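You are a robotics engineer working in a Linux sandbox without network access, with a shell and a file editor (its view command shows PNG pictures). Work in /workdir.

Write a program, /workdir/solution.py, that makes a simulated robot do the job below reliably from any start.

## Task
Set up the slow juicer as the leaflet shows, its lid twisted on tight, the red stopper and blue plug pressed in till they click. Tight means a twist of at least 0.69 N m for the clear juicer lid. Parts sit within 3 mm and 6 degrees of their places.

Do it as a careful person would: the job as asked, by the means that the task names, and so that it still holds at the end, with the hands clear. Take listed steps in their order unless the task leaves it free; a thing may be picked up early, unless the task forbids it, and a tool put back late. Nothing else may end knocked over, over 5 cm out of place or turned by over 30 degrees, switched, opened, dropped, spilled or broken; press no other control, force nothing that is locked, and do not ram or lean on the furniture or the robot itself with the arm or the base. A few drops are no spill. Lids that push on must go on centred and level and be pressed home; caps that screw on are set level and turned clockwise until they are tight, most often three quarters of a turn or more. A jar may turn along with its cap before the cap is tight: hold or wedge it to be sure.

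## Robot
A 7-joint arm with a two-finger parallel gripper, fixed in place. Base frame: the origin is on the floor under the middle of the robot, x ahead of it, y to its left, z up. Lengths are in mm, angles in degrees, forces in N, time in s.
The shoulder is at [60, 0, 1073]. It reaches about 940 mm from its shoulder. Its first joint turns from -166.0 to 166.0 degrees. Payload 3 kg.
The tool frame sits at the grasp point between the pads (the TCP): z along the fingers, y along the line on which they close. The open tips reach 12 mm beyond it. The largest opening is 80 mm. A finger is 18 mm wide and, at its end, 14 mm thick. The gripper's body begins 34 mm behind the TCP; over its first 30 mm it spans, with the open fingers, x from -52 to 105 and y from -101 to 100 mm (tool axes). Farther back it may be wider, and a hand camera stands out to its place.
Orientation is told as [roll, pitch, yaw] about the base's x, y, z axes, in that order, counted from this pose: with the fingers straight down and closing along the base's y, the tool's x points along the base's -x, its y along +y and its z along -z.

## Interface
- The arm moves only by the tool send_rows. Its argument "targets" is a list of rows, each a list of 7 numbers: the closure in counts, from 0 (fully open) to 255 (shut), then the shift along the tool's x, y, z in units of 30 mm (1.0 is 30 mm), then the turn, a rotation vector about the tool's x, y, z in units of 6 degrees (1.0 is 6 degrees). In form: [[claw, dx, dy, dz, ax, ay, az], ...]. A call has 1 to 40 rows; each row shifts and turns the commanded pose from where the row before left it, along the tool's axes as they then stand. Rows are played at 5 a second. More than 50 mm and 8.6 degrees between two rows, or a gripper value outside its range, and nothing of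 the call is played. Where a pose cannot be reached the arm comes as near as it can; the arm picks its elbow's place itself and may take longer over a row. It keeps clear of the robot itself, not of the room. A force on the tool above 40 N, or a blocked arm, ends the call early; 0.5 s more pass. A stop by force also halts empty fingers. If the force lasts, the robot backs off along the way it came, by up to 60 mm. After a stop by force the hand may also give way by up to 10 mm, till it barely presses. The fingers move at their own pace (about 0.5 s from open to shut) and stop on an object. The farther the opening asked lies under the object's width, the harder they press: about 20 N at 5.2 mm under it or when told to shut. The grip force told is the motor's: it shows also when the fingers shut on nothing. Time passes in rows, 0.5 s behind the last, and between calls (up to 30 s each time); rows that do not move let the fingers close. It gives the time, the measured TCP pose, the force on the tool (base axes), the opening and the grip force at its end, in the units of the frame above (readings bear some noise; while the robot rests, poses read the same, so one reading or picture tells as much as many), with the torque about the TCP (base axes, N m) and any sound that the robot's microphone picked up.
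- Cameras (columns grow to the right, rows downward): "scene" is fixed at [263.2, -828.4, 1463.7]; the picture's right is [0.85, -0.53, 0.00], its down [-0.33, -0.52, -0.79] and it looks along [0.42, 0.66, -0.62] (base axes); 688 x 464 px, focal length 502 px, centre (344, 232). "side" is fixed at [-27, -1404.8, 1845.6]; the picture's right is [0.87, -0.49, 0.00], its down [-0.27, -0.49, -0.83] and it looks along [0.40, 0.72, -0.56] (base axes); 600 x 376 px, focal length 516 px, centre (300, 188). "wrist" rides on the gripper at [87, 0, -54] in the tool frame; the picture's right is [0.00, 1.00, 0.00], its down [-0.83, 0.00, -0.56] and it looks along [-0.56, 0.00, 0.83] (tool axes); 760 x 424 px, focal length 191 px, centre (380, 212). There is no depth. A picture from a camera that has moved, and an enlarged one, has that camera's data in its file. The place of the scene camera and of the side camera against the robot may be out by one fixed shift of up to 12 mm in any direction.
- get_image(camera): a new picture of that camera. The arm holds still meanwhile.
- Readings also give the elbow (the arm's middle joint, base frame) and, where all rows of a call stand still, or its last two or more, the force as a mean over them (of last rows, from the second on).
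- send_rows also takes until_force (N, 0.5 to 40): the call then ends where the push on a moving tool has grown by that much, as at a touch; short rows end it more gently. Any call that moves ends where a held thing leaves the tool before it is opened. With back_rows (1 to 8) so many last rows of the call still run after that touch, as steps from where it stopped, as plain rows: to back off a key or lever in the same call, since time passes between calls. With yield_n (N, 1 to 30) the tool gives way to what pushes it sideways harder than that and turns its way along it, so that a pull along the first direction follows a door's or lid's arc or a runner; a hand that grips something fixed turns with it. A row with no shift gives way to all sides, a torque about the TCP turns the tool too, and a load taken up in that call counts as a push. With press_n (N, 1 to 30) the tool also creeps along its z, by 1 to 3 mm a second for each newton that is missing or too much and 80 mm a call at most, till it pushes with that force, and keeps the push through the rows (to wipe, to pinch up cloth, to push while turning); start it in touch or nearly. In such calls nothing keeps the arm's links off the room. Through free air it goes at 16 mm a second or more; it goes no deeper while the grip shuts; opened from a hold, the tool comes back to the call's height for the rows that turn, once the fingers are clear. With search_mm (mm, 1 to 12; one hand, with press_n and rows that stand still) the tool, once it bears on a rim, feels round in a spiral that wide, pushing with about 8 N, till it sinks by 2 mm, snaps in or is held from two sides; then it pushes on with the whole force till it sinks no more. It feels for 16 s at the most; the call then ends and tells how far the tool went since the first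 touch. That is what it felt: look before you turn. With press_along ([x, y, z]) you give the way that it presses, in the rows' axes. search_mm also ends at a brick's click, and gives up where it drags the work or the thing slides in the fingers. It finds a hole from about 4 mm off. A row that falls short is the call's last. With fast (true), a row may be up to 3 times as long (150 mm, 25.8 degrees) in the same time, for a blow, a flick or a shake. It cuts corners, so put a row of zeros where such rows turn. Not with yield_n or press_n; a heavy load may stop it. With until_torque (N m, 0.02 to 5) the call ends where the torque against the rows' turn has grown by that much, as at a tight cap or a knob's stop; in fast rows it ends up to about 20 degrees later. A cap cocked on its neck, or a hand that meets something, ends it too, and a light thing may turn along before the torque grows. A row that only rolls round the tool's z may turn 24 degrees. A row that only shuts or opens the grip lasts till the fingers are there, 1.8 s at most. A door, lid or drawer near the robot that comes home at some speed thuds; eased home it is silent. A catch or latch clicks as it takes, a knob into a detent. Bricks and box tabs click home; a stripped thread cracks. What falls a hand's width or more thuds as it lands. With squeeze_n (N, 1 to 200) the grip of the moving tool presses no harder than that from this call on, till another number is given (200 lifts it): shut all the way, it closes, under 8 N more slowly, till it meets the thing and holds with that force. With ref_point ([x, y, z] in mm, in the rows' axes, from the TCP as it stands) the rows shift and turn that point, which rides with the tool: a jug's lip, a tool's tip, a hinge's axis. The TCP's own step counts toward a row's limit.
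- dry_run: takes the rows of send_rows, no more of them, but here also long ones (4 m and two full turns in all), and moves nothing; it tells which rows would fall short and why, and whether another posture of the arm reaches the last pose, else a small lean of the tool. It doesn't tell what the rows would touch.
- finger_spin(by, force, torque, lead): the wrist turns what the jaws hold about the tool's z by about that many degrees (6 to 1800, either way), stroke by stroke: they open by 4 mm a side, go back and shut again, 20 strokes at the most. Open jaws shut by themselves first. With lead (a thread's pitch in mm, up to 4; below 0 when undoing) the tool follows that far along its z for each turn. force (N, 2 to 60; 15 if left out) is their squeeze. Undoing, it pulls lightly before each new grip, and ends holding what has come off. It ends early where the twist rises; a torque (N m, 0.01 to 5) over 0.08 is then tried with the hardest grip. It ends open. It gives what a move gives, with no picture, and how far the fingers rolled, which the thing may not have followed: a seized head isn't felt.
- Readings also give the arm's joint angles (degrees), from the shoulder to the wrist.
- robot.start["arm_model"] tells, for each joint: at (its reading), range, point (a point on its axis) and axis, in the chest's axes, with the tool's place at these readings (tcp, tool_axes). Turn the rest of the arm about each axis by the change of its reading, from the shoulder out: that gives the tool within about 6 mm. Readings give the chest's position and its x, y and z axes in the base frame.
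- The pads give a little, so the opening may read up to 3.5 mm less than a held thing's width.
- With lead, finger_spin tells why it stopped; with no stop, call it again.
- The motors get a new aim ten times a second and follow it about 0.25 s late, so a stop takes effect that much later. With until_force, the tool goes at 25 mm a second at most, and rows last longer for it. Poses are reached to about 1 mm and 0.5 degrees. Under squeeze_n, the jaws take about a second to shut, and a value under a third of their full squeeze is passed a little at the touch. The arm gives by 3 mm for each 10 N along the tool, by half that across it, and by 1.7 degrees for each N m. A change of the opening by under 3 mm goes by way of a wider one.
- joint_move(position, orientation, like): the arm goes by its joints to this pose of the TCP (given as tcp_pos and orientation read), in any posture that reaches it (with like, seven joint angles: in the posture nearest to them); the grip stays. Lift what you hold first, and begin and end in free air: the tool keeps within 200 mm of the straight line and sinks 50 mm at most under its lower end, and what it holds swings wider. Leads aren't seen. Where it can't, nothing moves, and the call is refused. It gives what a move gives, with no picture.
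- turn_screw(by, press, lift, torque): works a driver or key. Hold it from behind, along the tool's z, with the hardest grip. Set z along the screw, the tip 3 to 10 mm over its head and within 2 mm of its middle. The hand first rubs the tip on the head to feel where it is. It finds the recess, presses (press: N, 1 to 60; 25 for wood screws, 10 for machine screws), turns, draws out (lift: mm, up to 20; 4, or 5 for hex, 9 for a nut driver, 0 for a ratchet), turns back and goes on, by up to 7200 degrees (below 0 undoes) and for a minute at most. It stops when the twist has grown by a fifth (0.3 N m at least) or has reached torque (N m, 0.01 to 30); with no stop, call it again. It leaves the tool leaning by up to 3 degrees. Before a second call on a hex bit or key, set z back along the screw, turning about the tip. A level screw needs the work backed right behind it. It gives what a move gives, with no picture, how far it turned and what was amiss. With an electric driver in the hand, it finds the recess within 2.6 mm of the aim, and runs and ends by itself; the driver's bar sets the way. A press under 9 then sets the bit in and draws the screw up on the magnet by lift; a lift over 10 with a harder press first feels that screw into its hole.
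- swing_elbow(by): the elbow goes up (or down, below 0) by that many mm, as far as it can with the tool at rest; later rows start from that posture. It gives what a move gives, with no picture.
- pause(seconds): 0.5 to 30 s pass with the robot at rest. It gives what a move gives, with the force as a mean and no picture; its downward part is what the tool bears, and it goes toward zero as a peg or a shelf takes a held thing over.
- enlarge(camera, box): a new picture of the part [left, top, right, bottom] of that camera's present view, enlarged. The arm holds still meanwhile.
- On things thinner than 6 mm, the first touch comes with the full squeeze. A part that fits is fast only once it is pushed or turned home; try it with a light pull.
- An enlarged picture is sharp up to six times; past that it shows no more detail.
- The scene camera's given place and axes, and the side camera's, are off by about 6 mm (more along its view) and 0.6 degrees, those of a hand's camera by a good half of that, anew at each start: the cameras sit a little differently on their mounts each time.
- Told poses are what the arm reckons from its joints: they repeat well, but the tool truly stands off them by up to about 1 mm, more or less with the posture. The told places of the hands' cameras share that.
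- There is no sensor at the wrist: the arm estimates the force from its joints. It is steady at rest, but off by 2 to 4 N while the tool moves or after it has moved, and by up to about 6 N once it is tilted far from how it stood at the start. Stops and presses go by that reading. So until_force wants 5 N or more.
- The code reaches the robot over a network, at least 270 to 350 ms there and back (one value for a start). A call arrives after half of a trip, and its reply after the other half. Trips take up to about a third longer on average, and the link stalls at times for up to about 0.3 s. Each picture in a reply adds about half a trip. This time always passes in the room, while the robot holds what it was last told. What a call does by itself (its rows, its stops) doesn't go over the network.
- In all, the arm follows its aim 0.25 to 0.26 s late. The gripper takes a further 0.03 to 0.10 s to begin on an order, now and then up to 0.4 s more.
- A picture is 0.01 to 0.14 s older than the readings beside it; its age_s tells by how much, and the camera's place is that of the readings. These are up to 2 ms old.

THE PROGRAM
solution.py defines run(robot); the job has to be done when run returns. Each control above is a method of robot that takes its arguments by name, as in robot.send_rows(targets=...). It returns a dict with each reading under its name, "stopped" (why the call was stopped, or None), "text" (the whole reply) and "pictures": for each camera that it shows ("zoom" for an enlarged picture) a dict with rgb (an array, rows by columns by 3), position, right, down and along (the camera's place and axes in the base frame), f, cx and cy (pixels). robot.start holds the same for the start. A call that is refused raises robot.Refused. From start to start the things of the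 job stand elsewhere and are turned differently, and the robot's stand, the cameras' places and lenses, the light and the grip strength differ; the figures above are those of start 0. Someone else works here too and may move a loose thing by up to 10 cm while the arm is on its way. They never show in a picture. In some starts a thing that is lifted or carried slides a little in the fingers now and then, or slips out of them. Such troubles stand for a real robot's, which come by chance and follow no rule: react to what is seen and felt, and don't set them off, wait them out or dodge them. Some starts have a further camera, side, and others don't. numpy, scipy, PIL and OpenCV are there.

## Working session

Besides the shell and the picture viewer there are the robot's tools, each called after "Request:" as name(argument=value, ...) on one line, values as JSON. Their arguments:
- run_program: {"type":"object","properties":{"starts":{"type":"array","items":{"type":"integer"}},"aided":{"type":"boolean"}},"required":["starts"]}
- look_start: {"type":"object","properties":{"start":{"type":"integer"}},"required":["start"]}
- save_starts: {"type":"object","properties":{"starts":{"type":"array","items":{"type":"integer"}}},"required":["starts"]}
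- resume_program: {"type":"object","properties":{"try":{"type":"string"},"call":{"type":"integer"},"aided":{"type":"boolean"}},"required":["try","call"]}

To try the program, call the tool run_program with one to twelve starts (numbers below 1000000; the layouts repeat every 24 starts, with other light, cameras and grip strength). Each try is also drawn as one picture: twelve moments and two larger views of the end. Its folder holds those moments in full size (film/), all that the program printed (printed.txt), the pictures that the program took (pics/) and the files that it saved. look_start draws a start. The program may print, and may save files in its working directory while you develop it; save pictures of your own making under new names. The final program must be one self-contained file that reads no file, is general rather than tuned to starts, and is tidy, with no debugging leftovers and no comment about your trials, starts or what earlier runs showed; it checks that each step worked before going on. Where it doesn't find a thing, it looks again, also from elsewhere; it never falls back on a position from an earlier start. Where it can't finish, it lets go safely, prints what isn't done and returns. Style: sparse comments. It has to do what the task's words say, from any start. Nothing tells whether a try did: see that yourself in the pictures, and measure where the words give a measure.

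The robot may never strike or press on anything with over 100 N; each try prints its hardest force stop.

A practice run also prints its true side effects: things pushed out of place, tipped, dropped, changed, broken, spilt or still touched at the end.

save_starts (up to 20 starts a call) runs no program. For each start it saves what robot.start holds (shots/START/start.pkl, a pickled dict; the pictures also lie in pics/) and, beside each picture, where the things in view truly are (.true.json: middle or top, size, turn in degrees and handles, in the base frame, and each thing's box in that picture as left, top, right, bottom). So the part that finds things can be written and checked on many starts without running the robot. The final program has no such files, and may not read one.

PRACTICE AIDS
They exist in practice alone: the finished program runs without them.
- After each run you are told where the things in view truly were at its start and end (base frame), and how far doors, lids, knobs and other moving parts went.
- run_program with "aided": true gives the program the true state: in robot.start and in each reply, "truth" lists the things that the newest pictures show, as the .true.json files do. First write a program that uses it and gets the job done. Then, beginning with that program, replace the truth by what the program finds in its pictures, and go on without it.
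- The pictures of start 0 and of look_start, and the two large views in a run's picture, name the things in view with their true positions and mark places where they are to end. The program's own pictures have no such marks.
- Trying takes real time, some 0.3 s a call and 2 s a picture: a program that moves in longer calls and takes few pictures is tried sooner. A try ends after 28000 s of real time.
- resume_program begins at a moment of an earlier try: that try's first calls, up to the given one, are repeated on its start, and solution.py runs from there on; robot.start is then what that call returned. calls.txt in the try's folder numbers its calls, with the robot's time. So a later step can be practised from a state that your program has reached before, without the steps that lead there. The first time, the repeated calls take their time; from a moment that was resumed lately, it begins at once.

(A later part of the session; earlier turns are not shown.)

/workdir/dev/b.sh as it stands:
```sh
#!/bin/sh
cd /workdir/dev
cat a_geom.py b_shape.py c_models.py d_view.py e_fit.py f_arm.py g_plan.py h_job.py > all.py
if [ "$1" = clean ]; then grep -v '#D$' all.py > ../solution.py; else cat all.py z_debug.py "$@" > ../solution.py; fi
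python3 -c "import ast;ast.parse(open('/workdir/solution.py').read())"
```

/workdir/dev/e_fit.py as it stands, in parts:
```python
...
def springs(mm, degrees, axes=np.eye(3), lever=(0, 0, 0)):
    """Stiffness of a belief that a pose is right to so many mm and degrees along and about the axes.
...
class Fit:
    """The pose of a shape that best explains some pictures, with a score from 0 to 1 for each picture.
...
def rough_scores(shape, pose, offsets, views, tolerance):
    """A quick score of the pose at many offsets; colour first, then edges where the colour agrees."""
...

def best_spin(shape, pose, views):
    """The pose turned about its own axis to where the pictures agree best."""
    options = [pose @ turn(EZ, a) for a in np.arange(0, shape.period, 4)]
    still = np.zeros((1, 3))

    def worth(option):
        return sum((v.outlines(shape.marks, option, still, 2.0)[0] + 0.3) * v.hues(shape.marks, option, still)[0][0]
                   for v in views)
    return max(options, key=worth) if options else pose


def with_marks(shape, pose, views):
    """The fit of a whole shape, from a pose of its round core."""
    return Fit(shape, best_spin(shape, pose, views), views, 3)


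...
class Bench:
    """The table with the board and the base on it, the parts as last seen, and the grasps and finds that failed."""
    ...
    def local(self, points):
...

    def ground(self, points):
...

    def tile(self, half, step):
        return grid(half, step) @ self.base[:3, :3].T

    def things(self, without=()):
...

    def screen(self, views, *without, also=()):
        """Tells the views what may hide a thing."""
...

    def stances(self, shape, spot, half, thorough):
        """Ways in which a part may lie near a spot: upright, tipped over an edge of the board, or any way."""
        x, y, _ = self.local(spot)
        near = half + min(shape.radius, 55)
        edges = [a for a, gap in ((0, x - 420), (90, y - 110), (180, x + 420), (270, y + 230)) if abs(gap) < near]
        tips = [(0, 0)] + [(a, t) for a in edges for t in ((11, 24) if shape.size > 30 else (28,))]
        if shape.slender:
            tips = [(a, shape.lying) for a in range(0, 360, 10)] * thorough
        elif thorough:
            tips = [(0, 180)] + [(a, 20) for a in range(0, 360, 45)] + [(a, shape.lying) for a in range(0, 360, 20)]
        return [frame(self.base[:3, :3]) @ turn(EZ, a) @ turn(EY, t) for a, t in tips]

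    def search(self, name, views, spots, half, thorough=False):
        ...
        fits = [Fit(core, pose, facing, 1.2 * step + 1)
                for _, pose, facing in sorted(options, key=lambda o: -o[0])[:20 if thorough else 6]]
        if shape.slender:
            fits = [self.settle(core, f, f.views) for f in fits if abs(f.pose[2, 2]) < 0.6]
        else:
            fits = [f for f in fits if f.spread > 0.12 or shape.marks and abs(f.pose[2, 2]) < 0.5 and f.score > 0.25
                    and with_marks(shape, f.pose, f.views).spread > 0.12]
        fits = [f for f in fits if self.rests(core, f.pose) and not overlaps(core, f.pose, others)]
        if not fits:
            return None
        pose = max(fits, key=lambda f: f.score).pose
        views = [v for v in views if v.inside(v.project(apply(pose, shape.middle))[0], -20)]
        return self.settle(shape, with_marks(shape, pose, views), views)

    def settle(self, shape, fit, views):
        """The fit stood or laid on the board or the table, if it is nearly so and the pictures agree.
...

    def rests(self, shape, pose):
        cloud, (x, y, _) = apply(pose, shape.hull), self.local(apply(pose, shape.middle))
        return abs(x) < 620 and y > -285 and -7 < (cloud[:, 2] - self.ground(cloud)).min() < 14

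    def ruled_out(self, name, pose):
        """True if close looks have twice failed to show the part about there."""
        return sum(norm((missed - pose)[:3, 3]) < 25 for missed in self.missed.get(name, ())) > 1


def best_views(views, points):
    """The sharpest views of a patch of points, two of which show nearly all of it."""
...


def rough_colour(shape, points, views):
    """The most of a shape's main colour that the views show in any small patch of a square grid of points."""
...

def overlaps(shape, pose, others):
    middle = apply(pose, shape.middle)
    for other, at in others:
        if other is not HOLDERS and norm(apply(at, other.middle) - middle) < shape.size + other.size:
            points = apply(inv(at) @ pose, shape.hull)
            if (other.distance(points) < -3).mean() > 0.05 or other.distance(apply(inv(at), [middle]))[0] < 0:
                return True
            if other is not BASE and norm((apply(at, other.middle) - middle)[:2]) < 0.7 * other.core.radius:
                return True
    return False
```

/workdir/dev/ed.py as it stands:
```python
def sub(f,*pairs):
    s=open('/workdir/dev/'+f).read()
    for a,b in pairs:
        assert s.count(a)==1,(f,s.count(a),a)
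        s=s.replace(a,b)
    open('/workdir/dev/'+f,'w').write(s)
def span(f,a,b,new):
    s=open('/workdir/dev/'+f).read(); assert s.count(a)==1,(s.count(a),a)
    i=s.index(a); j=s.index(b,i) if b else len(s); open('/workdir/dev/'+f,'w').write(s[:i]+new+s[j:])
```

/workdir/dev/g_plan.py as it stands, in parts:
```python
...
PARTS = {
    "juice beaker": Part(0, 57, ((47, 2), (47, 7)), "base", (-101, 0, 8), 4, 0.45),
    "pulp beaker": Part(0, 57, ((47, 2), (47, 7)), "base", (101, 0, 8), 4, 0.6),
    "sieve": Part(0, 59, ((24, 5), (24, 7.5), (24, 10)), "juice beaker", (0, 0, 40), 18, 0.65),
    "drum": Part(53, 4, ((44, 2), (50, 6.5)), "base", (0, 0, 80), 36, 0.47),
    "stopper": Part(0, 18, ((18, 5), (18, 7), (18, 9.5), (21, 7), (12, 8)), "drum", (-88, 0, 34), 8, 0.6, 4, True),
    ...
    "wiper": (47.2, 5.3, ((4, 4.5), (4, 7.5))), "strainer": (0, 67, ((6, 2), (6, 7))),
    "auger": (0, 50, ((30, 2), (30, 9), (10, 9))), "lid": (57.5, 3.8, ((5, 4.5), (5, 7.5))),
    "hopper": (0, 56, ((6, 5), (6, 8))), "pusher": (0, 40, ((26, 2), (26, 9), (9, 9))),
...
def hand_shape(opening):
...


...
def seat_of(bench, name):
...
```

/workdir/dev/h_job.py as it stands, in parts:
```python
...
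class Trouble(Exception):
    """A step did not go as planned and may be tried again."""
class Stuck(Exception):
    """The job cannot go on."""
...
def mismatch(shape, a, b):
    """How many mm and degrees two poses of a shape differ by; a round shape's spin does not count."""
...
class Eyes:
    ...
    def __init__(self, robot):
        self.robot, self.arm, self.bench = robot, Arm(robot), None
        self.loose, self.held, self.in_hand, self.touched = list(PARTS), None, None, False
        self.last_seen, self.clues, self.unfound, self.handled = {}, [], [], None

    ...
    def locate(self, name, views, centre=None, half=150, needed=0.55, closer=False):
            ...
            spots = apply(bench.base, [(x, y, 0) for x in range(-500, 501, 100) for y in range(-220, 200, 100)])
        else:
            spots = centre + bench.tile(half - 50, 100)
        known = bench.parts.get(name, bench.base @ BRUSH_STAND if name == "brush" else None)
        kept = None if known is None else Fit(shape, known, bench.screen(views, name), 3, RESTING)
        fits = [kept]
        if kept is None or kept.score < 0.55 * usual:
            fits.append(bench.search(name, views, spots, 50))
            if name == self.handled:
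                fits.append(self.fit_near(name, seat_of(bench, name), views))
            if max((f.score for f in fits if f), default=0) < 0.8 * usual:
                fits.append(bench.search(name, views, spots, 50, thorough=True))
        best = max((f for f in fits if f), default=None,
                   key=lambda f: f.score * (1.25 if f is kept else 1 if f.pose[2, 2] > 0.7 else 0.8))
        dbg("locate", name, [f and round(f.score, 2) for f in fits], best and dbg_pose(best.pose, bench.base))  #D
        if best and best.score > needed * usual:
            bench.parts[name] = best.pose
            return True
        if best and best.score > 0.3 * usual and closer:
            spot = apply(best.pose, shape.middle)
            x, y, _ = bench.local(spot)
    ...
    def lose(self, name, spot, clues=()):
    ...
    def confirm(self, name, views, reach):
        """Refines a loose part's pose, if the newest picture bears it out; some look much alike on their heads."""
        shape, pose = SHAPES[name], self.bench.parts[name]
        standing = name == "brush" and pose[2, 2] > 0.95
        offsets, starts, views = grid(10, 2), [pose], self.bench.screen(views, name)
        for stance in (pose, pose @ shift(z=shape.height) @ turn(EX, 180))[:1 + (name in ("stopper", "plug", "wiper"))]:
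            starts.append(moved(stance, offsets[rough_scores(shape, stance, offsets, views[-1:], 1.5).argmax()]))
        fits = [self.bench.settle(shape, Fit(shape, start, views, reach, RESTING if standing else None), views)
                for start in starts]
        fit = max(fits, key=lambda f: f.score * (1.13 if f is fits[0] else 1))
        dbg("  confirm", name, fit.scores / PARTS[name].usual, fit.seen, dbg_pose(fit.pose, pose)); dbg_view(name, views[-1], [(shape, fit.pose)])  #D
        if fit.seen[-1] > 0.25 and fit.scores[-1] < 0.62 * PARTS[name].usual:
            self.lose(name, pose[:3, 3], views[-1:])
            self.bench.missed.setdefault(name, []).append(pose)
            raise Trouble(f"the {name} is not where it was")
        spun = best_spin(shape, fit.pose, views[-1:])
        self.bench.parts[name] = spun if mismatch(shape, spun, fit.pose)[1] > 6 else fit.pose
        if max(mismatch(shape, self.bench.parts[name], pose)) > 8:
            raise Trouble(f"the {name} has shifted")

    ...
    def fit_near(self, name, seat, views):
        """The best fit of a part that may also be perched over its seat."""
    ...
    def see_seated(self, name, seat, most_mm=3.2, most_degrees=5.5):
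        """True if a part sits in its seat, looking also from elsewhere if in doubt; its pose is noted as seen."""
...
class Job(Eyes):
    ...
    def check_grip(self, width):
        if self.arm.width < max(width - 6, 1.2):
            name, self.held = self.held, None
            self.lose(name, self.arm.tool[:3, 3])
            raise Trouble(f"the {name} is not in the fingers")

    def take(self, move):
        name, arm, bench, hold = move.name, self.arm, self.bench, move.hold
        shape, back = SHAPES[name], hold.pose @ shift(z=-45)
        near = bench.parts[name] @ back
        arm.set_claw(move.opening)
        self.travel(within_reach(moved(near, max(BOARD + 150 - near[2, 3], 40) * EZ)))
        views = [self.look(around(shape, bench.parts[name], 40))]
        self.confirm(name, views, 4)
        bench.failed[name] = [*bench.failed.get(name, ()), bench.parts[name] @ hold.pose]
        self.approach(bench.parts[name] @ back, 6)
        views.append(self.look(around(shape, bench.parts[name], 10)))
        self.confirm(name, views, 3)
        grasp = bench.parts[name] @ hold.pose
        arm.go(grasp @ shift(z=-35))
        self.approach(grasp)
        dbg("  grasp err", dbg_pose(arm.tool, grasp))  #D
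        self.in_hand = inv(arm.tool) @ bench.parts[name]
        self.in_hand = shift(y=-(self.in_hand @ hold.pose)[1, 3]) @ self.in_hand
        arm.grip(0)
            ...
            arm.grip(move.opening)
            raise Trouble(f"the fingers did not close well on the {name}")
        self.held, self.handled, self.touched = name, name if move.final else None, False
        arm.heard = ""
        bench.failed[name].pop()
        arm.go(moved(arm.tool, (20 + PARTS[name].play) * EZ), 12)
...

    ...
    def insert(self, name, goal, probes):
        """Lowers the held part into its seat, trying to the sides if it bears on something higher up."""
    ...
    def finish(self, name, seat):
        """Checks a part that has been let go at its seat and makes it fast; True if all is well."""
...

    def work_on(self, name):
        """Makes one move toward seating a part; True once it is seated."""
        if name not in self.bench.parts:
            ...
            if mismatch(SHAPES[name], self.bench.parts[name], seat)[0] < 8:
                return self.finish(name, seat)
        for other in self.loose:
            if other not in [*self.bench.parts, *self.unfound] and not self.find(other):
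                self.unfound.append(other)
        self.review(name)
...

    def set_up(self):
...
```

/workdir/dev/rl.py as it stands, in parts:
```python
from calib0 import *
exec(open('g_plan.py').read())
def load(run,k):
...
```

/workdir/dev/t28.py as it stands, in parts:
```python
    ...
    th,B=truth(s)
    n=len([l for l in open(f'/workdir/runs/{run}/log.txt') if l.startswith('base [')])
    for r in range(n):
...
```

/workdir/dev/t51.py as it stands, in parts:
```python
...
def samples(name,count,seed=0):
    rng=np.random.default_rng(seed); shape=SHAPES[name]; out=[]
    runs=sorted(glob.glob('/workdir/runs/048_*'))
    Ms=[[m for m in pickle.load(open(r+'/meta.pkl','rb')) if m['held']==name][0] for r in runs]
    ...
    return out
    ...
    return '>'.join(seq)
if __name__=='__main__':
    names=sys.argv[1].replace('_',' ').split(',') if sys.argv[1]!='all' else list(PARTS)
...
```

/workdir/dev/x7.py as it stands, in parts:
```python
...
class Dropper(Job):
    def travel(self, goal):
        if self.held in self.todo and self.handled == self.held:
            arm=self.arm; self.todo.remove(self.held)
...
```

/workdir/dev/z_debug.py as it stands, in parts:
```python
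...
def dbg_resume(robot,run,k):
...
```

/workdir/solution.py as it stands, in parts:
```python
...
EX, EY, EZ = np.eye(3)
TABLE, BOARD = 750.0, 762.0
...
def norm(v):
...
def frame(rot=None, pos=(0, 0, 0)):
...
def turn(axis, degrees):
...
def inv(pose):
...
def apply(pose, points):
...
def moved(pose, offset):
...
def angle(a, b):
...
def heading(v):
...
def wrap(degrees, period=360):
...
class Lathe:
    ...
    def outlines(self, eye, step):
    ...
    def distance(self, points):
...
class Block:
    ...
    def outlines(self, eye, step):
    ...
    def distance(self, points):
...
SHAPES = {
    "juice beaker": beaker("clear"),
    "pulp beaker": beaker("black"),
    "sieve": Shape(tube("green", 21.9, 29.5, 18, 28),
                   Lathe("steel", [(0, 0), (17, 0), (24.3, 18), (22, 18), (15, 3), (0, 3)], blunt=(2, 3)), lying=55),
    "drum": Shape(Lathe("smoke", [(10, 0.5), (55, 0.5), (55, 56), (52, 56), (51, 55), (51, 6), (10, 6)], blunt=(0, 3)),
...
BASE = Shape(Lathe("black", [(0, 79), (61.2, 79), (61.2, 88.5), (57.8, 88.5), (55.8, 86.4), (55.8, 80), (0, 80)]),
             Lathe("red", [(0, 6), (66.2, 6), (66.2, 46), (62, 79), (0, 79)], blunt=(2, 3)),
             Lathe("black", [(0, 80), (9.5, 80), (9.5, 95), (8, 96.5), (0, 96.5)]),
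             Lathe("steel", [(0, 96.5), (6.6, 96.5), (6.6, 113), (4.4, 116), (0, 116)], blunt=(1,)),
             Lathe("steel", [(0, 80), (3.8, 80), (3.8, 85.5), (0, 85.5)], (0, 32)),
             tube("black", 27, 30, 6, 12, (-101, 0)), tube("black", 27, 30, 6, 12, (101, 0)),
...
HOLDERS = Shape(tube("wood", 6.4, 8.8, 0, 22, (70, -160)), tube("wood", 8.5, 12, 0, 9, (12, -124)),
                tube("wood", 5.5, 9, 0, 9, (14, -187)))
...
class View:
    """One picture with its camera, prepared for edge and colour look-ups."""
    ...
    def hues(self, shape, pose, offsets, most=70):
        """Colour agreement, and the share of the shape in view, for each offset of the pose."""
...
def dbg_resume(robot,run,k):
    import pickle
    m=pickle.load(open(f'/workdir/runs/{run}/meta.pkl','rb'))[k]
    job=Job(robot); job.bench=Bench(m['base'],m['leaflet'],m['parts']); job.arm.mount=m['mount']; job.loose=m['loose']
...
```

View /workdir/pics/a.png

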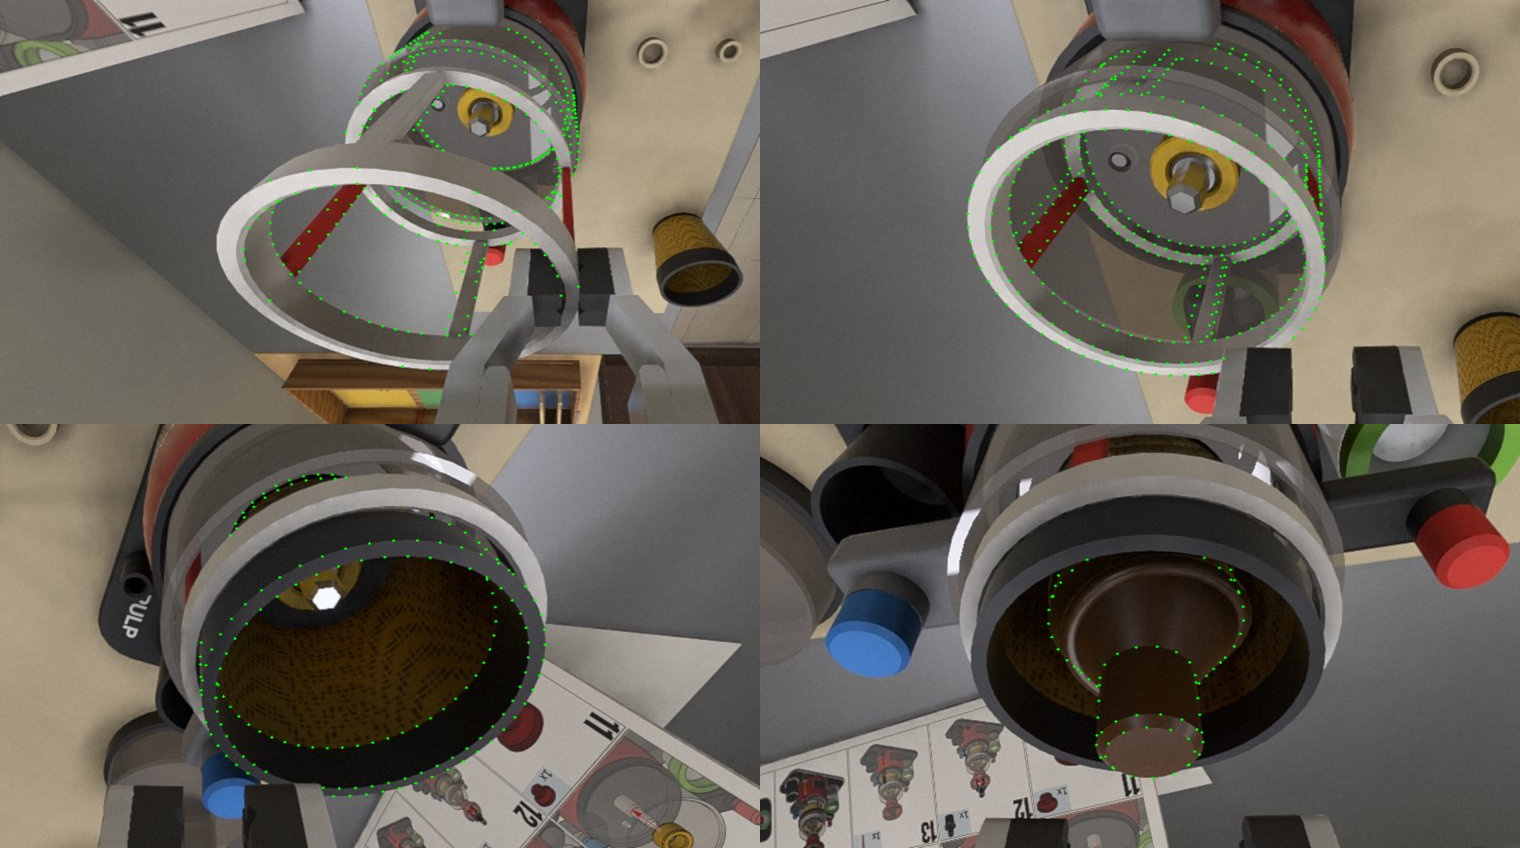

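```bash
cd /workdir/dev; mkdir -p keep2; cp [a-h]_*.py keep2/; cat > /tmp/e.py <<'E'
import sys; sys.path.insert(0,'/workdir/dev')
from ed import *
sub('g_plan.py',('"lid": (57.5, 3.8, ((5, 4.5), (5, 7.5))),','"lid": (55.4, 8, ((6, 2), (6, 7))),'))
span('e_fit.py','def best_spin(','def with_marks(','''def best_spin(shape, pose, views):
    """The pose turned about its own axis to where the pictures agree best."""
    if not shape.period:
        return pose
    still = np.zeros((1, 3))

    def worth(degrees):
        option = pose @ turn(EZ, degrees)
        return sum((v.outlines(shape.marks, option, still, 2.0)[0] + 0.3) * v.hues(shape.marks, option, still)[0][0]
                   for v in views)
    rough = max(range(0, shape.period, 4), key=worth)
    return pose @ turn(EZ, max(range(rough - 3, rough + 4), key=worth))


''')
sub('e_fit.py',('''    def tile(self, half, step):
''','''    def relief(self, things):
        """A function like ground that also counts the things on it."""
        cloud, heights = np.vstack([apply(pose, shape.cloud) for shape, pose in things]), np.zeros((400, 400))

        def cells(points):
            return tuple(np.moveaxis(np.clip(self.local(points)[..., :2] / 4 + 200, 0, 399).astype(int), -1, 0))
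        np.maximum.at(heights, cells(cloud), cloud[:, 2])
        return lambda points: np.maximum(heights[cells(points)], self.ground(points))

    def tile(self, half, step):
'''))
span('e_fit.py','    def stances(self','        if not fits:\n','''    def stances(self, shape, spot, half, manner):
        """Ways in which a part may be standing, fallen or perched near a spot; it may stand on the board's edge."""
        x, y, _ = self.local(spot)
        near = half + min(shape.radius, 55)
        edges = [a for a, gap in ((0, x - 420), (90, y - 110), (180, x + 420), (270, y + 230)) if abs(gap) < near]
        tips = [(0, 0)] + [(a, t) for a in edges for t in ((11, 24) if shape.size > 30 else (28,))]
        if manner == "perched":
            tips = [(0, 0)] + [(a, t) for a in range(0, 360, 15 if shape.slender else 30) for t in (20, 42, 65, 88)]
        elif shape.slender:
            tips = [(a, shape.lying) for a in range(0, 360, 10) if manner == "fallen"]
        elif manner == "fallen":
            tips = [(0, 180)] + [(a, 20) for a in range(0, 360, 45)] + [(a, shape.lying) for a in range(0, 360, 20)]
        return [frame(self.base[:3, :3]) @ turn(EZ, a) @ turn(EY, t) for a, t in tips]

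    def search(self, name, views, spots, half, manner="standing"):
        """The best fit of a part whose middle is within half (mm) of one of the spots."""
        shape, others, options, perched = SHAPES[name], self.things([name]), [], manner == "perched"
        core, step = shape.core, min(4.0, shape.size / 5)
        support = self.relief(others) if perched else self.ground
        self.screen(views, name)
        for spot in spots:
            spot = np.r_[spot[:2], BOARD + shape.height / 2]
            facing = best_views(views, spot + self.tile(half, half))
            if not facing or not perched and rough_colour(core, spot + self.tile(half + 12, 4), facing) < 0.25:
                continue
            for stance in self.stances(core, spot, half, manner):
                pose = moved(stance, spot - apply(stance, shape.middle))
                offsets, hull = self.tile(half + step / 2, step), apply(pose, core.hull)
                feet = apply(pose, core.cloud[::5]) if perched else hull[hull[:, 2] < hull[:, 2].min() + 25][::2]
                offsets[:, 2] = (support(feet + offsets[:, None]) - feet[:, 2]).max(1)
                scores = rough_scores(core, pose, offsets, facing, 0.6 * step)
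                for k in np.argsort(-scores)[:12]:
                    option = moved(pose, offsets[k])
                    if scores[k] > 0.1 and not (overlaps(core, option, others, perched) or self.ruled_out(name, option)):
                        options.append((scores[k], option, facing))
                        break
        fits = [Fit(core, pose, facing, 1.2 * step + 1 + 3 * perched)
                for _, pose, facing in sorted(options, key=lambda o: -o[0])[:6 if manner == "standing" else 20]]
        if shape.slender:
            fits = [self.settle(core, f, f.views) for f in fits if abs(f.pose[2, 2]) < 0.6 or perched]
        else:
            fits = [f for f in fits if f.spread > 0.12 or shape.marks and abs(f.pose[2, 2]) < 0.5 and f.score > 0.25
                    and with_marks(shape, f.pose, f.views).spread > 0.12]
        fits = [f for f in fits if self.rests(core, f.pose, support) and not overlaps(core, f.pose, others, perched)]
''')
span('e_fit.py','    def rests(self','    def ruled_out','''    def rests(self, shape, pose, support):
        cloud, (x, y, _) = apply(pose, shape.cloud), self.local(apply(pose, shape.middle))
        sunk, floating = (self.ground(cloud) - cloud[:, 2]).max(), (cloud[:, 2] - support(cloud)).min()
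        return abs(x) < 620 and y > -285 and sunk < 7 and floating < 14

''')
span('e_fit.py','def overlaps(','    return False\n','''def overlaps(shape, pose, others, may_nest):
    middle = apply(pose, shape.middle)
    for other, at in others:
        apart = apply(at, other.middle) - middle
        if other is not HOLDERS and norm(apart) < shape.size + other.size:
            points = apply(inv(at) @ pose, shape.hull)
            if (other.distance(points) < -3).mean() > 0.05 or other.distance(apply(inv(at), [middle]))[0] < 0:
                return True
            if not may_nest and other is not BASE and norm(apart[:2]) < 0.7 * other.core.radius:
                return True
''')
sub('h_job.py',('''            if name == self.handled:
                fits.append(self.fit_near(name, seat_of(bench, name), views))
            if max((f.score for f in fits if f), default=0) < 0.8 * usual:
                fits.append(bench.search(name, views, spots, 50, thorough=True))
''','''            if name in self.handled and PARTS[name].host in ("base", *bench.parts):
                fits.append(self.fit_near(name, seat_of(bench, name), views))
            for manner in ("fallen", "perched")[:1 + (self.dropped and centre is not None)]:
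                if max((f.score for f in fits if f), default=0) < 0.8 * usual:
                    fits.append(bench.search(name, views, spots, 50, manner))
'''),
('''self.last_seen, self.clues, self.unfound, self.handled = {}, [], [], None''','''self.last_seen, self.clues, self.unfound, self.handled, self.dropped = {}, [], [], set(), False'''),
('''        self.held, self.handled, self.touched = name, name if move.final else None, False
        arm.heard = ""
''','''        self.held, self.touched, arm.heard = name, False, ""
        if move.final:
            self.handled.add(name)
'''),
('''            name, self.held = self.held, None
            self.lose(''','''            name, self.held, self.dropped = self.held, None, True
            self.lose('''),
('''        fit = max(fits, key=lambda f: f.score * (1.13 if f is fits[0] else 1))
''','''        fit = max(fits, key=lambda f: f.score * (1.13 if f is fits[0] else 1))
        if standing:
            leaning = Fit(shape, pose, views, 6, springs([1.5, 1.5, 0.3], 4, lever=-shape.middle))
            fit = leaning if leaning.score > 1.25 * fit.score else fit
'''),
('''if mismatch(shape, spun, fit.pose)[1] > 6 else''','''if mismatch(shape, spun, fit.pose)[1] > 3.5 else'''),
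('''                return self.finish(name, seat)
        for other''','''                return self.finish(name, seat)
            if self.dropped and "drum" in self.loose:
                self.check_beakers()
        for other'''),
('''    def work_on(self, name):
''','''    def check_beakers(self):
        """Takes beakers and sieve back among the loose parts if something that fell has knocked them aside."""
        for pile in (["juice beaker", "sieve"], ["pulp beaker"]):
            seats = {name: self.bench.parts[name] for name in pile if name not in self.loose}
            if seats and not self.see_seated(*list(seats.items())[-1]):
                for name, seat in seats.items():
                    self.lose(name, seat[:3, 3])
                self.loose = [name for name in PARTS if name in self.loose or name in seats]
                raise Trouble(f"the {pile[0]} has been knocked")

    def work_on(self, name):
'''))
E
python3 /tmp/e.py; sed -i 's/self.handled == self.held/self.held in self.handled/' x7.py; ./b.sh clean; python3 lint.py | head -5; awk 'length>120' ../solution.py
cat > t53.py <<'E'
from rl import *
import time
exec(open('h_job.py').read().replace('#D\n','#D\n')); dbg=lambda *a:None; dbg_pose=lambda *a:''; dbg_view=lambda *a:None
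def dp(P,ref):
    q=inv(ref)@P
    return f"d={q[:3,3].round(1)} tilt={angle(q[:3,2],EZ):.1f} yaw={heading(q[:3,0]):.1f}"
def after_drop(run,name):
    M=pickle.load(open(f'/workdir/runs/{run}/meta.pkl','rb'))
    t=float([l for l in open(f'/workdir/runs/{run}/log.txt') if l.startswith('DROP '+name)][0].split()[-1])
    return [k for k,m in enumerate(M) if m['t']>t],M
def zoomload(run,k):
    M=pickle.load(open(f'/workdir/runs/{run}/meta.pkl','rb')); m=M[k]
    fs=[f for f in sorted(glob.glob(f'/workdir/runs/{run}/pics/*zoom*.png')) if cv2.imread(f).shape[1]==760]
    v=View(dict(rgb=cv2.imread(fs[k])[:,:,::-1],f=m['f'],cx=m['cx'],cy=m['cy'],right=EX,down=EY,along=EZ,position=EZ),m['tool'],m['mount'])
    v.hand=[(hand_shape(m['width']),m['tool'])]
    return v
if __name__=='__main__':
  for run,spot in (('052_start12',(-188,-133,0)),('052_start7',(-27-60,-2,0))):
    ks,M=after_drop(run,'drum'); m=M[ks[0]]
    views=[zoomload(run,k) for k in ks[:2]]
    b=Bench(m['base'],m['leaflet'],m['parts']); t=time.time()
    f=b.search('drum',views,apply(b.base,spot)+b.tile(100,100),50,'perched')
    print(run,f and (f.score,dp(f.pose,b.base),apply(f.pose,SHAPES['drum'].middle)),time.time()-t)
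  for run in ['052_start3','052_start16','052_start20']+[r.split('/')[-1] for r in sorted(glob.glob('/workdir/runs/048_*'))][:8]:
    M=pickle.load(open(f'/workdir/runs/{run}/meta.pkl','rb')); out=[]
    for name in ('wiper','drum'):
      L=open(f'/workdir/runs/{run}/log.txt').read().split('\n')
      ks=[int(l.split()[-1]) for l in L if l.startswith('  view') and l.split()[1].endswith('_'+name)][:2]
      for k in ks:
        v=zoomload(run,k); m=M[ks[-1]]; b=Bench(m['base'],m['leaflet'],m['parts']); b.screen([v],name); P=m['parts'][name]
        out.append(round(wrap(heading((inv(P)@best_spin(SHAPES[name],P,[v]))[:3,0]),180)))
    print(run,out,flush=True)
E
python3 t53.py
```

```text
outlines 204 unused {'step', 'eye'}
outlines 240 unused {'step', 'eye'}
skin 243 unused {'step'}
attrs never read set()
undefined set()
                    if scores[k] > 0.1 and not (overlaps(core, option, others, perched) or self.ruled_out(name, option)):
052_start12 (0.6468935698543323, 'd=[-256.2 -161.4   75.1] tilt=0.3 yaw=93.8', array([283.08, 547.74, 865.1 ])) 22.06273078918457
052_start7 (0.3853364033594557, 'd=[-164.1  -45.6   39.2] tilt=46.0 yaw=-46.3', array([445.37, 380.74, 820.62])) 21.532440662384033
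052_start3 [0, 1, 0, -1]
052_start16 [-1, 0, 0, 0]
052_start20 [1, 1, 0, 0]
048_start104 [1, 1, 0, 0]
048_start105 [2, 1, 0, -1]
048_start106 [-1, 0, 0, 0]
048_start108 [0, 0, 0, 1]
048_start109 [0, 0, -3, -3]
048_start110 [1, 1, 0, 0]
048_start111 [0, 0, 0, 0]
048_start112 [1, 0, 0, 0]
```

```bash
cd /workdir/dev; cat > /tmp/e.py <<'E'
import sys; sys.path.insert(0,'/workdir/dev')
from ed import *
old=open('keep2/e_fit.py').read()
span('e_fit.py','def best_spin(','def with_marks(',old[old.index('def best_spin('):old.index('def with_marks(')])
sub('h_job.py',('fit.pose)[1] > 3.5 else','fit.pose)[1] > 6 else'))
sub('e_fit.py',('''                for k in np.argsort(-scores)[:12]:
                    option = moved(pose, offsets[k])
                    if scores[k] > 0.1 and not (overlaps(core, option, others, perched) or self.ruled_out(name, option)):
''','''                for k in np.argsort(-scores)[:min(12, (scores > 0.1).sum())]:
                    option = moved(pose, offsets[k])
                    if not overlaps(core, option, others, perched) and not self.ruled_out(name, option):
'''))
E
python3 /tmp/e.py; cat > x8.py <<'E'
import pickle,glob
CASES={'052_start12':'drum','052_start7':'drum','052_start16':'lid','052_start20':'brush'}
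def run(robot):
    t=robot.start['t']
    for r,name in CASES.items():
        calls=[float(l.split()[1]) for l in open(f'/workdir/runs/{r}/calls.txt')]
        L=[l for l in open(f'/workdir/runs/{r}/log.txt') if l.startswith('    . ')]
        if any(abs(float(l.split()[1])-t)<0.6 and norm(np.array(eval(l[l.index('['):l.index(']')+1]))-robot.start['tcp_pos'])<3 for l in L): break
    else: raise SystemExit('no case')
    M=pickle.load(open(f'/workdir/runs/{r}/meta.pkl','rb')); k=[k for k,m in enumerate(M) if m['t']>t+.3][0]
    job=dbg_resume(robot,r,k); job.dropped=True; job.handled={n for n in PARTS if n not in job.loose}|{name}
    if name not in job.bench.parts: job.last_seen[name]=job.arm.tool[:3,3]
    print(r,k,job.loose)
    work=job.work_on; count={}
    def limited(n):
        count[n]=count.get(n,0)+1
        if count[n]>6 or name not in job.loose and n not in ('juice beaker','pulp beaker','sieve'): raise Stuck('enough')
        return work(n)
    job.work_on=limited; job.learn_bench=lambda:[]; s=job.survey
    def once():
        job.survey=s; return []
    job.survey=once; job.find_all=lambda v:None
    try:
        job.set_up(); print("set up",job.lid_tight)
    except (Stuck,Trouble) as t: print("stopped",t,job.loose)
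E
./b.sh x8.py; cd ../runs; for p in "12 DROP drum" "7 DROP drum" "16 DROP lid" "20 MOVE brush"; do set -- $p; t=$(grep -m1 "^$2 $3" 052_start$1/log.txt | awk '{print $NF}'); echo $1 $t $(awk -v t=$t '$2<=t+0.05{l=$0} END{print l}' 052_start$1/calls.txt); done
```

```text
12 299.0 120 299.0 s send_rows
7 386.1 146 386.1 s send_rows
16 736.0 333 736.0 s send_rows
20 866.2 396 866.2 s send_rows
```

Request:
resume_program(try="052_start12", call=120)

```text
start 12: the program crashed; ended at 349 s after 13 calls; force stops 0; side effects: none; picture: runs/053_start12/film.png
truly, at the start (base frame, mm): clear juice beaker middle [337.0, 460.0, 791.0], turned -32.0 degrees; black pulp beaker middle [648.0, 213.0, 791.0], turned -33.0 degrees; green froth sieve middle [582.0, 159.0, 776.0], turned 58.0 degrees; clear juicing drum middle [438.0, 792.0, 788.0], turned 174.0 degrees; yellow shaft seal middle [366.0, 356.0, 764.0], turned -174.0 degrees; white wiper frame middle [222.0, 703.0, 794.0], turned -60.0 degrees; gold strainer basket middle [305.0, 572.0, 800.0], turned -128.0 degrees; brown auger middle [496.0, 260.0, 805.0], turned -152.0 degrees; red hopper middle [911.0, 161.0, 771.0], turned -168.0 degrees; black pusher middle [758.0, -13.0, 789.0], turned -65.0 degrees; orange cleaning brush middle [515.0, 317.0, 818.0], turned -45.0 degrees; clear juicer lid middle [761.0, 339.0, 810.0], turned -45.0 degrees; red spout stopper middle [754.0, 222.0, 774.0], turned -25.0 degrees; blue pulp plug middle [486.0, 416.0, 774.0], turned 112.0 degrees
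truly, at the end (base frame, mm): clear juice beaker middle [507.0, 552.0, 799.0], turned -1.0 degrees; black pulp beaker middle [650.0, 408.0, 799.0], turned -108.0 degrees; green froth sieve middle [508.0, 552.0, 824.0], turned -103.0 degrees; clear juicing drum middle [283.0, 547.0, 866.0], turned 49.0 degrees; yellow shaft seal middle [366.0, 356.0, 764.0], turned -174.0 degrees; white wiper frame middle [222.0, 703.0, 794.0], turned -60.0 degrees; gold strainer basket middle [305.0, 572.0, 800.0], turned -128.0 degrees; brown auger middle [496.0, 260.0, 805.0], turned -152.0 degrees; red hopper middle [911.0, 161.0, 771.0], turned -168.0 degrees; black pusher middle [758.0, -13.0, 789.0], turned -65.0 degrees; orange cleaning brush middle [515.0, 317.0, 818.0], turned -45.0 degrees; clear juicer lid middle [761.0, 339.0, 810.0], turned -45.0 degrees; red spout stopper middle [754.0, 222.0, 774.0], turned -25.0 degrees; blue pulp plug middle [486.0, 416.0, 774.0], turned 112.0 degrees; juicer motor base middle [578.0, 479.0, 820.0], turned -45.0 degrees; beige prep board middle [536.0, 437.0, 767.0], turned -45.0 degrees
052_start12 36 ['drum', 'stopper', 'plug', 'seal', 'wiper', 'strainer', 'auger', 'lid', 'hopper', 'pusher', 'brush']
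Traceback (most recent call last):
  File "solution.py", line 2042, in run
    job.set_up(); print("set up",job.lid_tight)
    ~~~~~~~~~~^^
  File "solution.py", line 1966, in set_up
    if self.work_on(name):
       ~~~~~~~~~~~~^^^^^^
  File "solution.py", line 2036, in limited
    return work(n)
  File "solution.py", line 1947, in work_on
    self.review(name)
    ~~~~~~~~~~~^^^^^^
  File "solution.py", line 1588, in review
    self.locate(other, views, bench.parts[other][:3, 3], needed=0.7)
    ~~~~~~~~~~~^^^^^^^^^^^^^^^^^^^^^^^^^^^^^^^^^^^^^^^^^^^^^^^^^^^^^
  File "solution.py", line 1534, in locate
    fits.append(bench.search(name, views, spots, 50, manner))
                ~~~~~~~~~~~~^^^^^^^^^^^^^^^^^^^^^^^^^^^^^^^^
  File "solution.py", line 807, in search
    return self.settle(shape, with_marks(shape, pose, views), views)
           ~~~~~~~~~~~^^^^^^^^^^^^^^^^^^^^^^^^^^^^^^^^^^^^^^^^^^^^^^
  File "solution.py", line 819, in settle
    cloud, ray = apply(pose, shape.cloud), middle - views[-1].eye
                                                    ~~~~~^^^^
IndexError: list index out of range
```

Request:
resume_program(try="052_start7", call=146)

```text
start 7: the program ran to its end; ended at 567 s after 44 calls; force stops 0; side effects: none; picture: runs/054_start7/film.png
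truly, at the start (base frame, mm): clear juice beaker middle [619.0, 479.0, 786.0], turned -33.0 degrees; black pulp beaker middle [901.0, -72.0, 779.0], turned -4.0 degrees; green froth sieve middle [571.0, 22.0, 776.0], turned 45.0 degrees; clear juicing drum middle [388.0, 583.0, 790.0], turned -149.0 degrees; yellow shaft seal middle [430.0, 181.0, 768.0], turned -103.0 degrees; white wiper frame middle [186.0, 486.0, 792.0], turned 95.0 degrees; gold strainer basket middle [310.0, 350.0, 800.0], turned 159.0 degrees; brown auger middle [721.0, -57.0, 805.0], turned 22.0 degrees; red hopper middle [813.0, -8.0, 783.0], turned 138.0 degrees; black pusher middle [928.0, 82.0, 801.0], turned 49.0 degrees; orange cleaning brush middle [550.0, 140.0, 818.0], turned -45.0 degrees; clear juicer lid middle [796.0, 163.0, 810.0], turned -45.0 degrees; red spout stopper middle [706.0, 124.0, 774.0], turned 162.0 degrees; blue pulp plug middle [681.0, 388.0, 774.0], turned -17.0 degrees; juicer motor base middle [614.0, 303.0, 820.0], turned -45.0 degrees; beige prep board middle [571.0, 260.0, 767.0], turned -45.0 degrees
truly, at the end (base frame, mm): clear juice beaker middle [532.0, 365.0, 807.0], turned 1.0 degrees; black pulp beaker middle [686.0, 231.0, 799.0], turned 66.0 degrees; green froth sieve middle [510.0, 363.0, 819.0], turned 179.0 degrees; clear juicing drum middle [446.0, 382.0, 821.0], turned -91.0 degrees; yellow shaft seal middle [430.0, 181.0, 768.0], turned -103.0 degrees; white wiper frame middle [186.0, 486.0, 792.0], turned 95.0 degrees; gold strainer basket middle [310.0, 350.0, 800.0], turned 159.0 degrees; brown auger middle [721.0, -57.0, 805.0], turned 22.0 degrees; red hopper middle [813.0, -8.0, 783.0], turned 138.0 degrees; black pusher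 middle [928.0, 82.0, 801.0], turned 49.0 degrees; orange cleaning brush middle [550.0, 140.0, 818.0], turned -45.0 degrees; clear juicer lid middle [796.0, 163.0, 810.0], turned -45.0 degrees; red spout stopper middle [706.0, 124.0, 774.0], turned 162.0 degrees; blue pulp plug middle [681.0, 388.0, 774.0], turned -17.0 degrees; juicer motor base middle [614.0, 303.0, 820.0], turned -45.0 degrees
052_start7 40 ['drum', 'stopper', 'plug', 'seal', 'wiper', 'strainer', 'auger', 'lid', 'hopper', 'pusher', 'brush']
stopped the juice beaker was not found ['juice beaker', 'sieve', 'drum', 'stopper', 'plug', 'seal', 'wiper', 'strainer', 'auger', 'lid', 'hopper', 'pusher', 'brush']
```

Request:
resume_program(try="052_start16", call=333)

```text
start 16: the program ran to its end; ended at 957 s after 61 calls; force stops 0; side effects: none; picture: runs/055_start16/film.png
truly, at the start (base frame, mm): clear juice beaker middle [471.0, 625.0, 786.0], turned -150.0 degrees; black pulp beaker middle [532.0, 200.0, 791.0], turned -45.0 degrees; green froth sieve middle [441.0, 250.0, 776.0], turned 120.0 degrees; clear juicing drum middle [287.0, 818.0, 787.0], turned 138.0 degrees; yellow shaft seal middle [71.0, 543.0, 768.0], turned 95.0 degrees; white wiper frame middle [141.0, 738.0, 794.0], turned -123.0 degrees; gold strainer basket middle [171.0, 499.0, 800.0], turned -132.0 degrees; brown auger middle [286.0, 435.0, 805.0], turned -80.0 degrees; red hopper middle [645.0, 238.0, 783.0], turned -33.0 degrees; black pusher middle [593.0, 114.0, 801.0], turned 6.0 degrees; orange cleaning brush middle [338.0, 352.0, 818.0], turned -45.0 degrees; clear juicer lid middle [584.0, 375.0, 810.0], turned -45.0 degrees; red spout stopper middle [256.0, 321.0, 762.0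], turned -162.0 degrees; blue pulp plug middle [304.0, 660.0, 774.0], turned -81.0 degrees; juicer motor base middle [402.0, 515.0, 820.0], turned -45.0 degrees; beige prep board middle [359.0, 472.0, 767.0], turned -45.0 degrees
truly, at the end (base frame, mm): clear juice beaker middle [330.0, 587.0, 799.0], turned -62.0 degrees; black pulp beaker middle [473.0, 443.0, 799.0], turned -61.0 degrees; green froth sieve middle [330.0, 588.0, 824.0], turned -150.0 degrees; clear juicing drum middle [401.0, 516.0, 870.0], turned -47.0 degrees; yellow shaft seal middle [402.0, 515.0, 854.0], turned -74.0 degrees; white wiper frame middle [401.0, 514.0, 880.0], turned -47.0 degrees; gold strainer basket middle [401.0, 514.0, 886.0], turned 10.0 degrees; brown auger middle [402.0, 515.0, 903.0], turned 16.0 degrees; red hopper middle [645.0, 238.0, 783.0], turned -33.0 degrees; black pusher middle [593.0, 114.0, 801.0], turned 6.0 degrees; orange cleaning brush middle [338.0, 352.0, 818.0], turned -45.0 degrees; clear juicer lid middle [401.0, 515.0, 936.0], turned -116.0 degrees; red spout stopper middle [341.0, 580.0, 888.0], turned -113.0 degrees; blue pulp plug middle [460.0, 452.0, 888.0], turned 55.0 degrees; juicer motor base middle [402.0, 515.0, 820.0], turned -45.0 degrees; beige prep board middle [359.0, 472.0, 767.0], turned -45.0 degrees
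052_start16 97 ['lid', 'hopper', 'pusher', 'brush']
stopped enough ['hopper', 'pusher', 'brush']
```

Request:
resume_program(try="052_start20", call=396)

```text
start 20: the program ran to its end; ended at 911 s after 23 calls; force stops 0; side effects: juicer plug on the floor; picture: runs/056_start20/film.png
truly, at the start (base frame, mm): clear juice beaker middle [290.0, 349.0, 786.0], turned -55.0 degrees; black pulp beaker middle [731.0, 87.0, 787.0], turned -53.0 degrees; green froth sieve middle [561.0, 214.0, 776.0], turned -45.0 degrees; clear juicing drum middle [323.0, 792.0, 790.0], turned -157.0 degrees; yellow shaft seal middle [537.0, 144.0, 768.0], turned -31.0 degrees; white wiper frame middle [155.0, 556.0, 794.0], turned -132.0 degrees; gold strainer basket middle [260.0, 477.0, 800.0], turned 173.0 degrees; brown auger middle [520.0, 288.0, 805.0], turned 144.0 degrees; red hopper middle [862.0, 204.0, 777.0], turned -33.0 degrees; black pusher middle [643.0, 162.0, 801.0], turned 27.0 degrees; orange cleaning brush middle [444.0, 317.0, 818.0], turned -45.0 degrees; clear juicer lid middle [698.0, 291.0, 810.0], turned 116.0 degrees; red spout stopper middle [419.0, 286.0, 774.0], turned -99.0 degrees; blue pulp plug middle [460.0, 228.0, 774.0], turned -180.0 degrees
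truly, at the end (base frame, mm): clear juice beaker middle [436.0, 551.0, 799.0], turned 8.0 degrees; black pulp beaker middle [581.0, 408.0, 799.0], turned 117.0 degrees; green froth sieve middle [436.0, 552.0, 824.0], turned 85.0 degrees; clear juicing drum middle [507.0, 480.0, 870.0], turned -47.0 degrees; yellow shaft seal middle [508.0, 479.0, 854.0], turned 97.0 degrees; white wiper frame middle [509.0, 480.0, 880.0], turned 132.0 degrees; gold strainer basket middle [508.0, 479.0, 886.0], turned -9.0 degrees; brown auger middle [508.0, 479.0, 903.0], turned 82.0 degrees; red hopper middle [508.0, 480.0, 991.0], turned 52.0 degrees; black pusher middle [509.0, 480.0, 989.0], turned 107.0 degrees; orange cleaning brush middle [518.0, 394.0, 826.0], turned -64.0 degrees; clear juicer lid middle [508.0, 480.0, 936.0], turned -126.0 degrees; red spout stopper middle [448.0, 544.0, 888.0], turned 179.0 degrees; blue pulp plug middle [-7.0, -524.0, 12.0], turned 53.0 degrees; juicer motor base middle [508.0, 479.0, 820.0], turned -45.0 degrees; beige prep board middle [465.0, 437.0, 767.0], turned -45.0 degrees
052_start20 113 ['brush']
set up False
```

```bash
cd /workdir/runs; for r in $(ls -d 05[3-6]_*); do echo "== $r"; grep -E '^(DROP|FAILED|MOVE|TROUBLE|locate|  seated|  confirm)' $r/log.txt | sed -E 's/^MOVE (.*) (True|False) ([0-9.inf]+) ([0-9.None]+) .*/M \1 \2 \3 \4/; s/ t [0-9.]+$//; s/ +/ /g' | head -40 | cut -c1-130; done
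```

```text
== 053_start12
locate drum [None, 0.17, 0.29, 0.22, 0.63] d=[-256.7 -161.4 76. ] tilt=0.1 yaw=94.1
 seated sieve 1.3 [1.] d=[ 0. -0.2 -0.8] tilt=0.3 yaw=0.0
 seated pulp beaker 1.27 [0.8] d=[ 0.8 -1.9 -1.8] tilt=0.3 yaw=-0.0
 seated again pulp beaker [1.4 1.4] d=[ 0.6 -0.1 -2.4] tilt=0.0 yaw=0.0
== 054_start7
locate drum [None, 0.09, 0.22, 0.14, 0.4] d=[-164.9 -45.6 39.1] tilt=45.8 yaw=-46.2
 seated sieve 0.01 [1.] d=[ 1.1 -0.8 0. ] tilt=0.1 yaw=-0.0
 seated again sieve [0. 0.] d=[-9.5 6.8 12. ] tilt=1.7 yaw=0.0
TROUBLE the juice beaker has been knocked
locate juice beaker [None, 0.14, 0.16, 0.16, 0.14] d=[-98.4 2.2 0.7] tilt=16.0 yaw=0.2
locate juice beaker [None, None, 0.14, 0.13, 0.15] d=[-119. 22.3 40.9] tilt=45.0 yaw=-29.8
locate juice beaker [None, 0.2, 0.13, 0.22] d=[366.1 216. -8.1] tilt=21.5 yaw=180.0
locate juice beaker [None, 0.11, 0.0, 0.2, 0.26] d=[347.2 203.5 -1.9] tilt=41.4 yaw=89.8
locate juice beaker [None, 0.22, 0.11, 0.17] d=[350.5 188. 5.8] tilt=40.0 yaw=91.3
locate juice beaker [None, 0.17, 0.0, 0.19, 0.16] d=[364.9 220.9 -6.2] tilt=9.2 yaw=-0.1
== 055_start16
locate lid [None, 0.16, 0.16, 0.13, 0.18] d=[ -0.1 -20.5 137.4] tilt=24.3 yaw=-119.8
locate lid [None, None, 0.16, None, 0.14] d=[ -5. 9.3 121.7] tilt=0.8 yaw=-0.4
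locate lid [None, 0.16, 0.14, 0.4] d=[342.7 102.4 70.8] tilt=125.7 yaw=-20.0
M lid False 21.42 150.0
 confirm lid [1.] [1.] d=[-0.3 -0.5 -0.6] tilt=1.1 yaw=0.0
 confirm lid [1. 1.] [1. 1.] d=[ 0.3 -0.2 0.6] tilt=0.5 yaw=0.0
M lid True 11.67 60.0
 confirm lid [1.1] [1.] d=[-1.2 3. 1.4] tilt=0.8 yaw=-0.0
 confirm lid [1.1 1. ] [1. 1.] d=[0.4 0.3 0.1] tilt=0.0 yaw=-0.0
 seated lid 1.18 [0.7] d=[-0.7 -0.2 -0.2] tilt=0.2 yaw=0.0
 seated lid 1.32 [0.8] d=[0.3 0.6 0.3] tilt=0.1 yaw=0.0
== 056_start20
M brush True 7.53 45.0
 confirm brush [1.5] [0.8] d=[-0.5 -0.9 0.1] tilt=4.1 yaw=-0.0
 confirm brush [1.5 1.7] [0.8 0.8] d=[-1.1 0.2 -0.1] tilt=0.2 yaw=-0.0
 seated brush 1.53 [0.7] d=[ 0.9 -1.1 -0.2] tilt=0.8 yaw=0.0
 seated again brush [1.6 1.5] d=[-0.1 -0.7 -0.1] tilt=0.2 yaw=0.0
```

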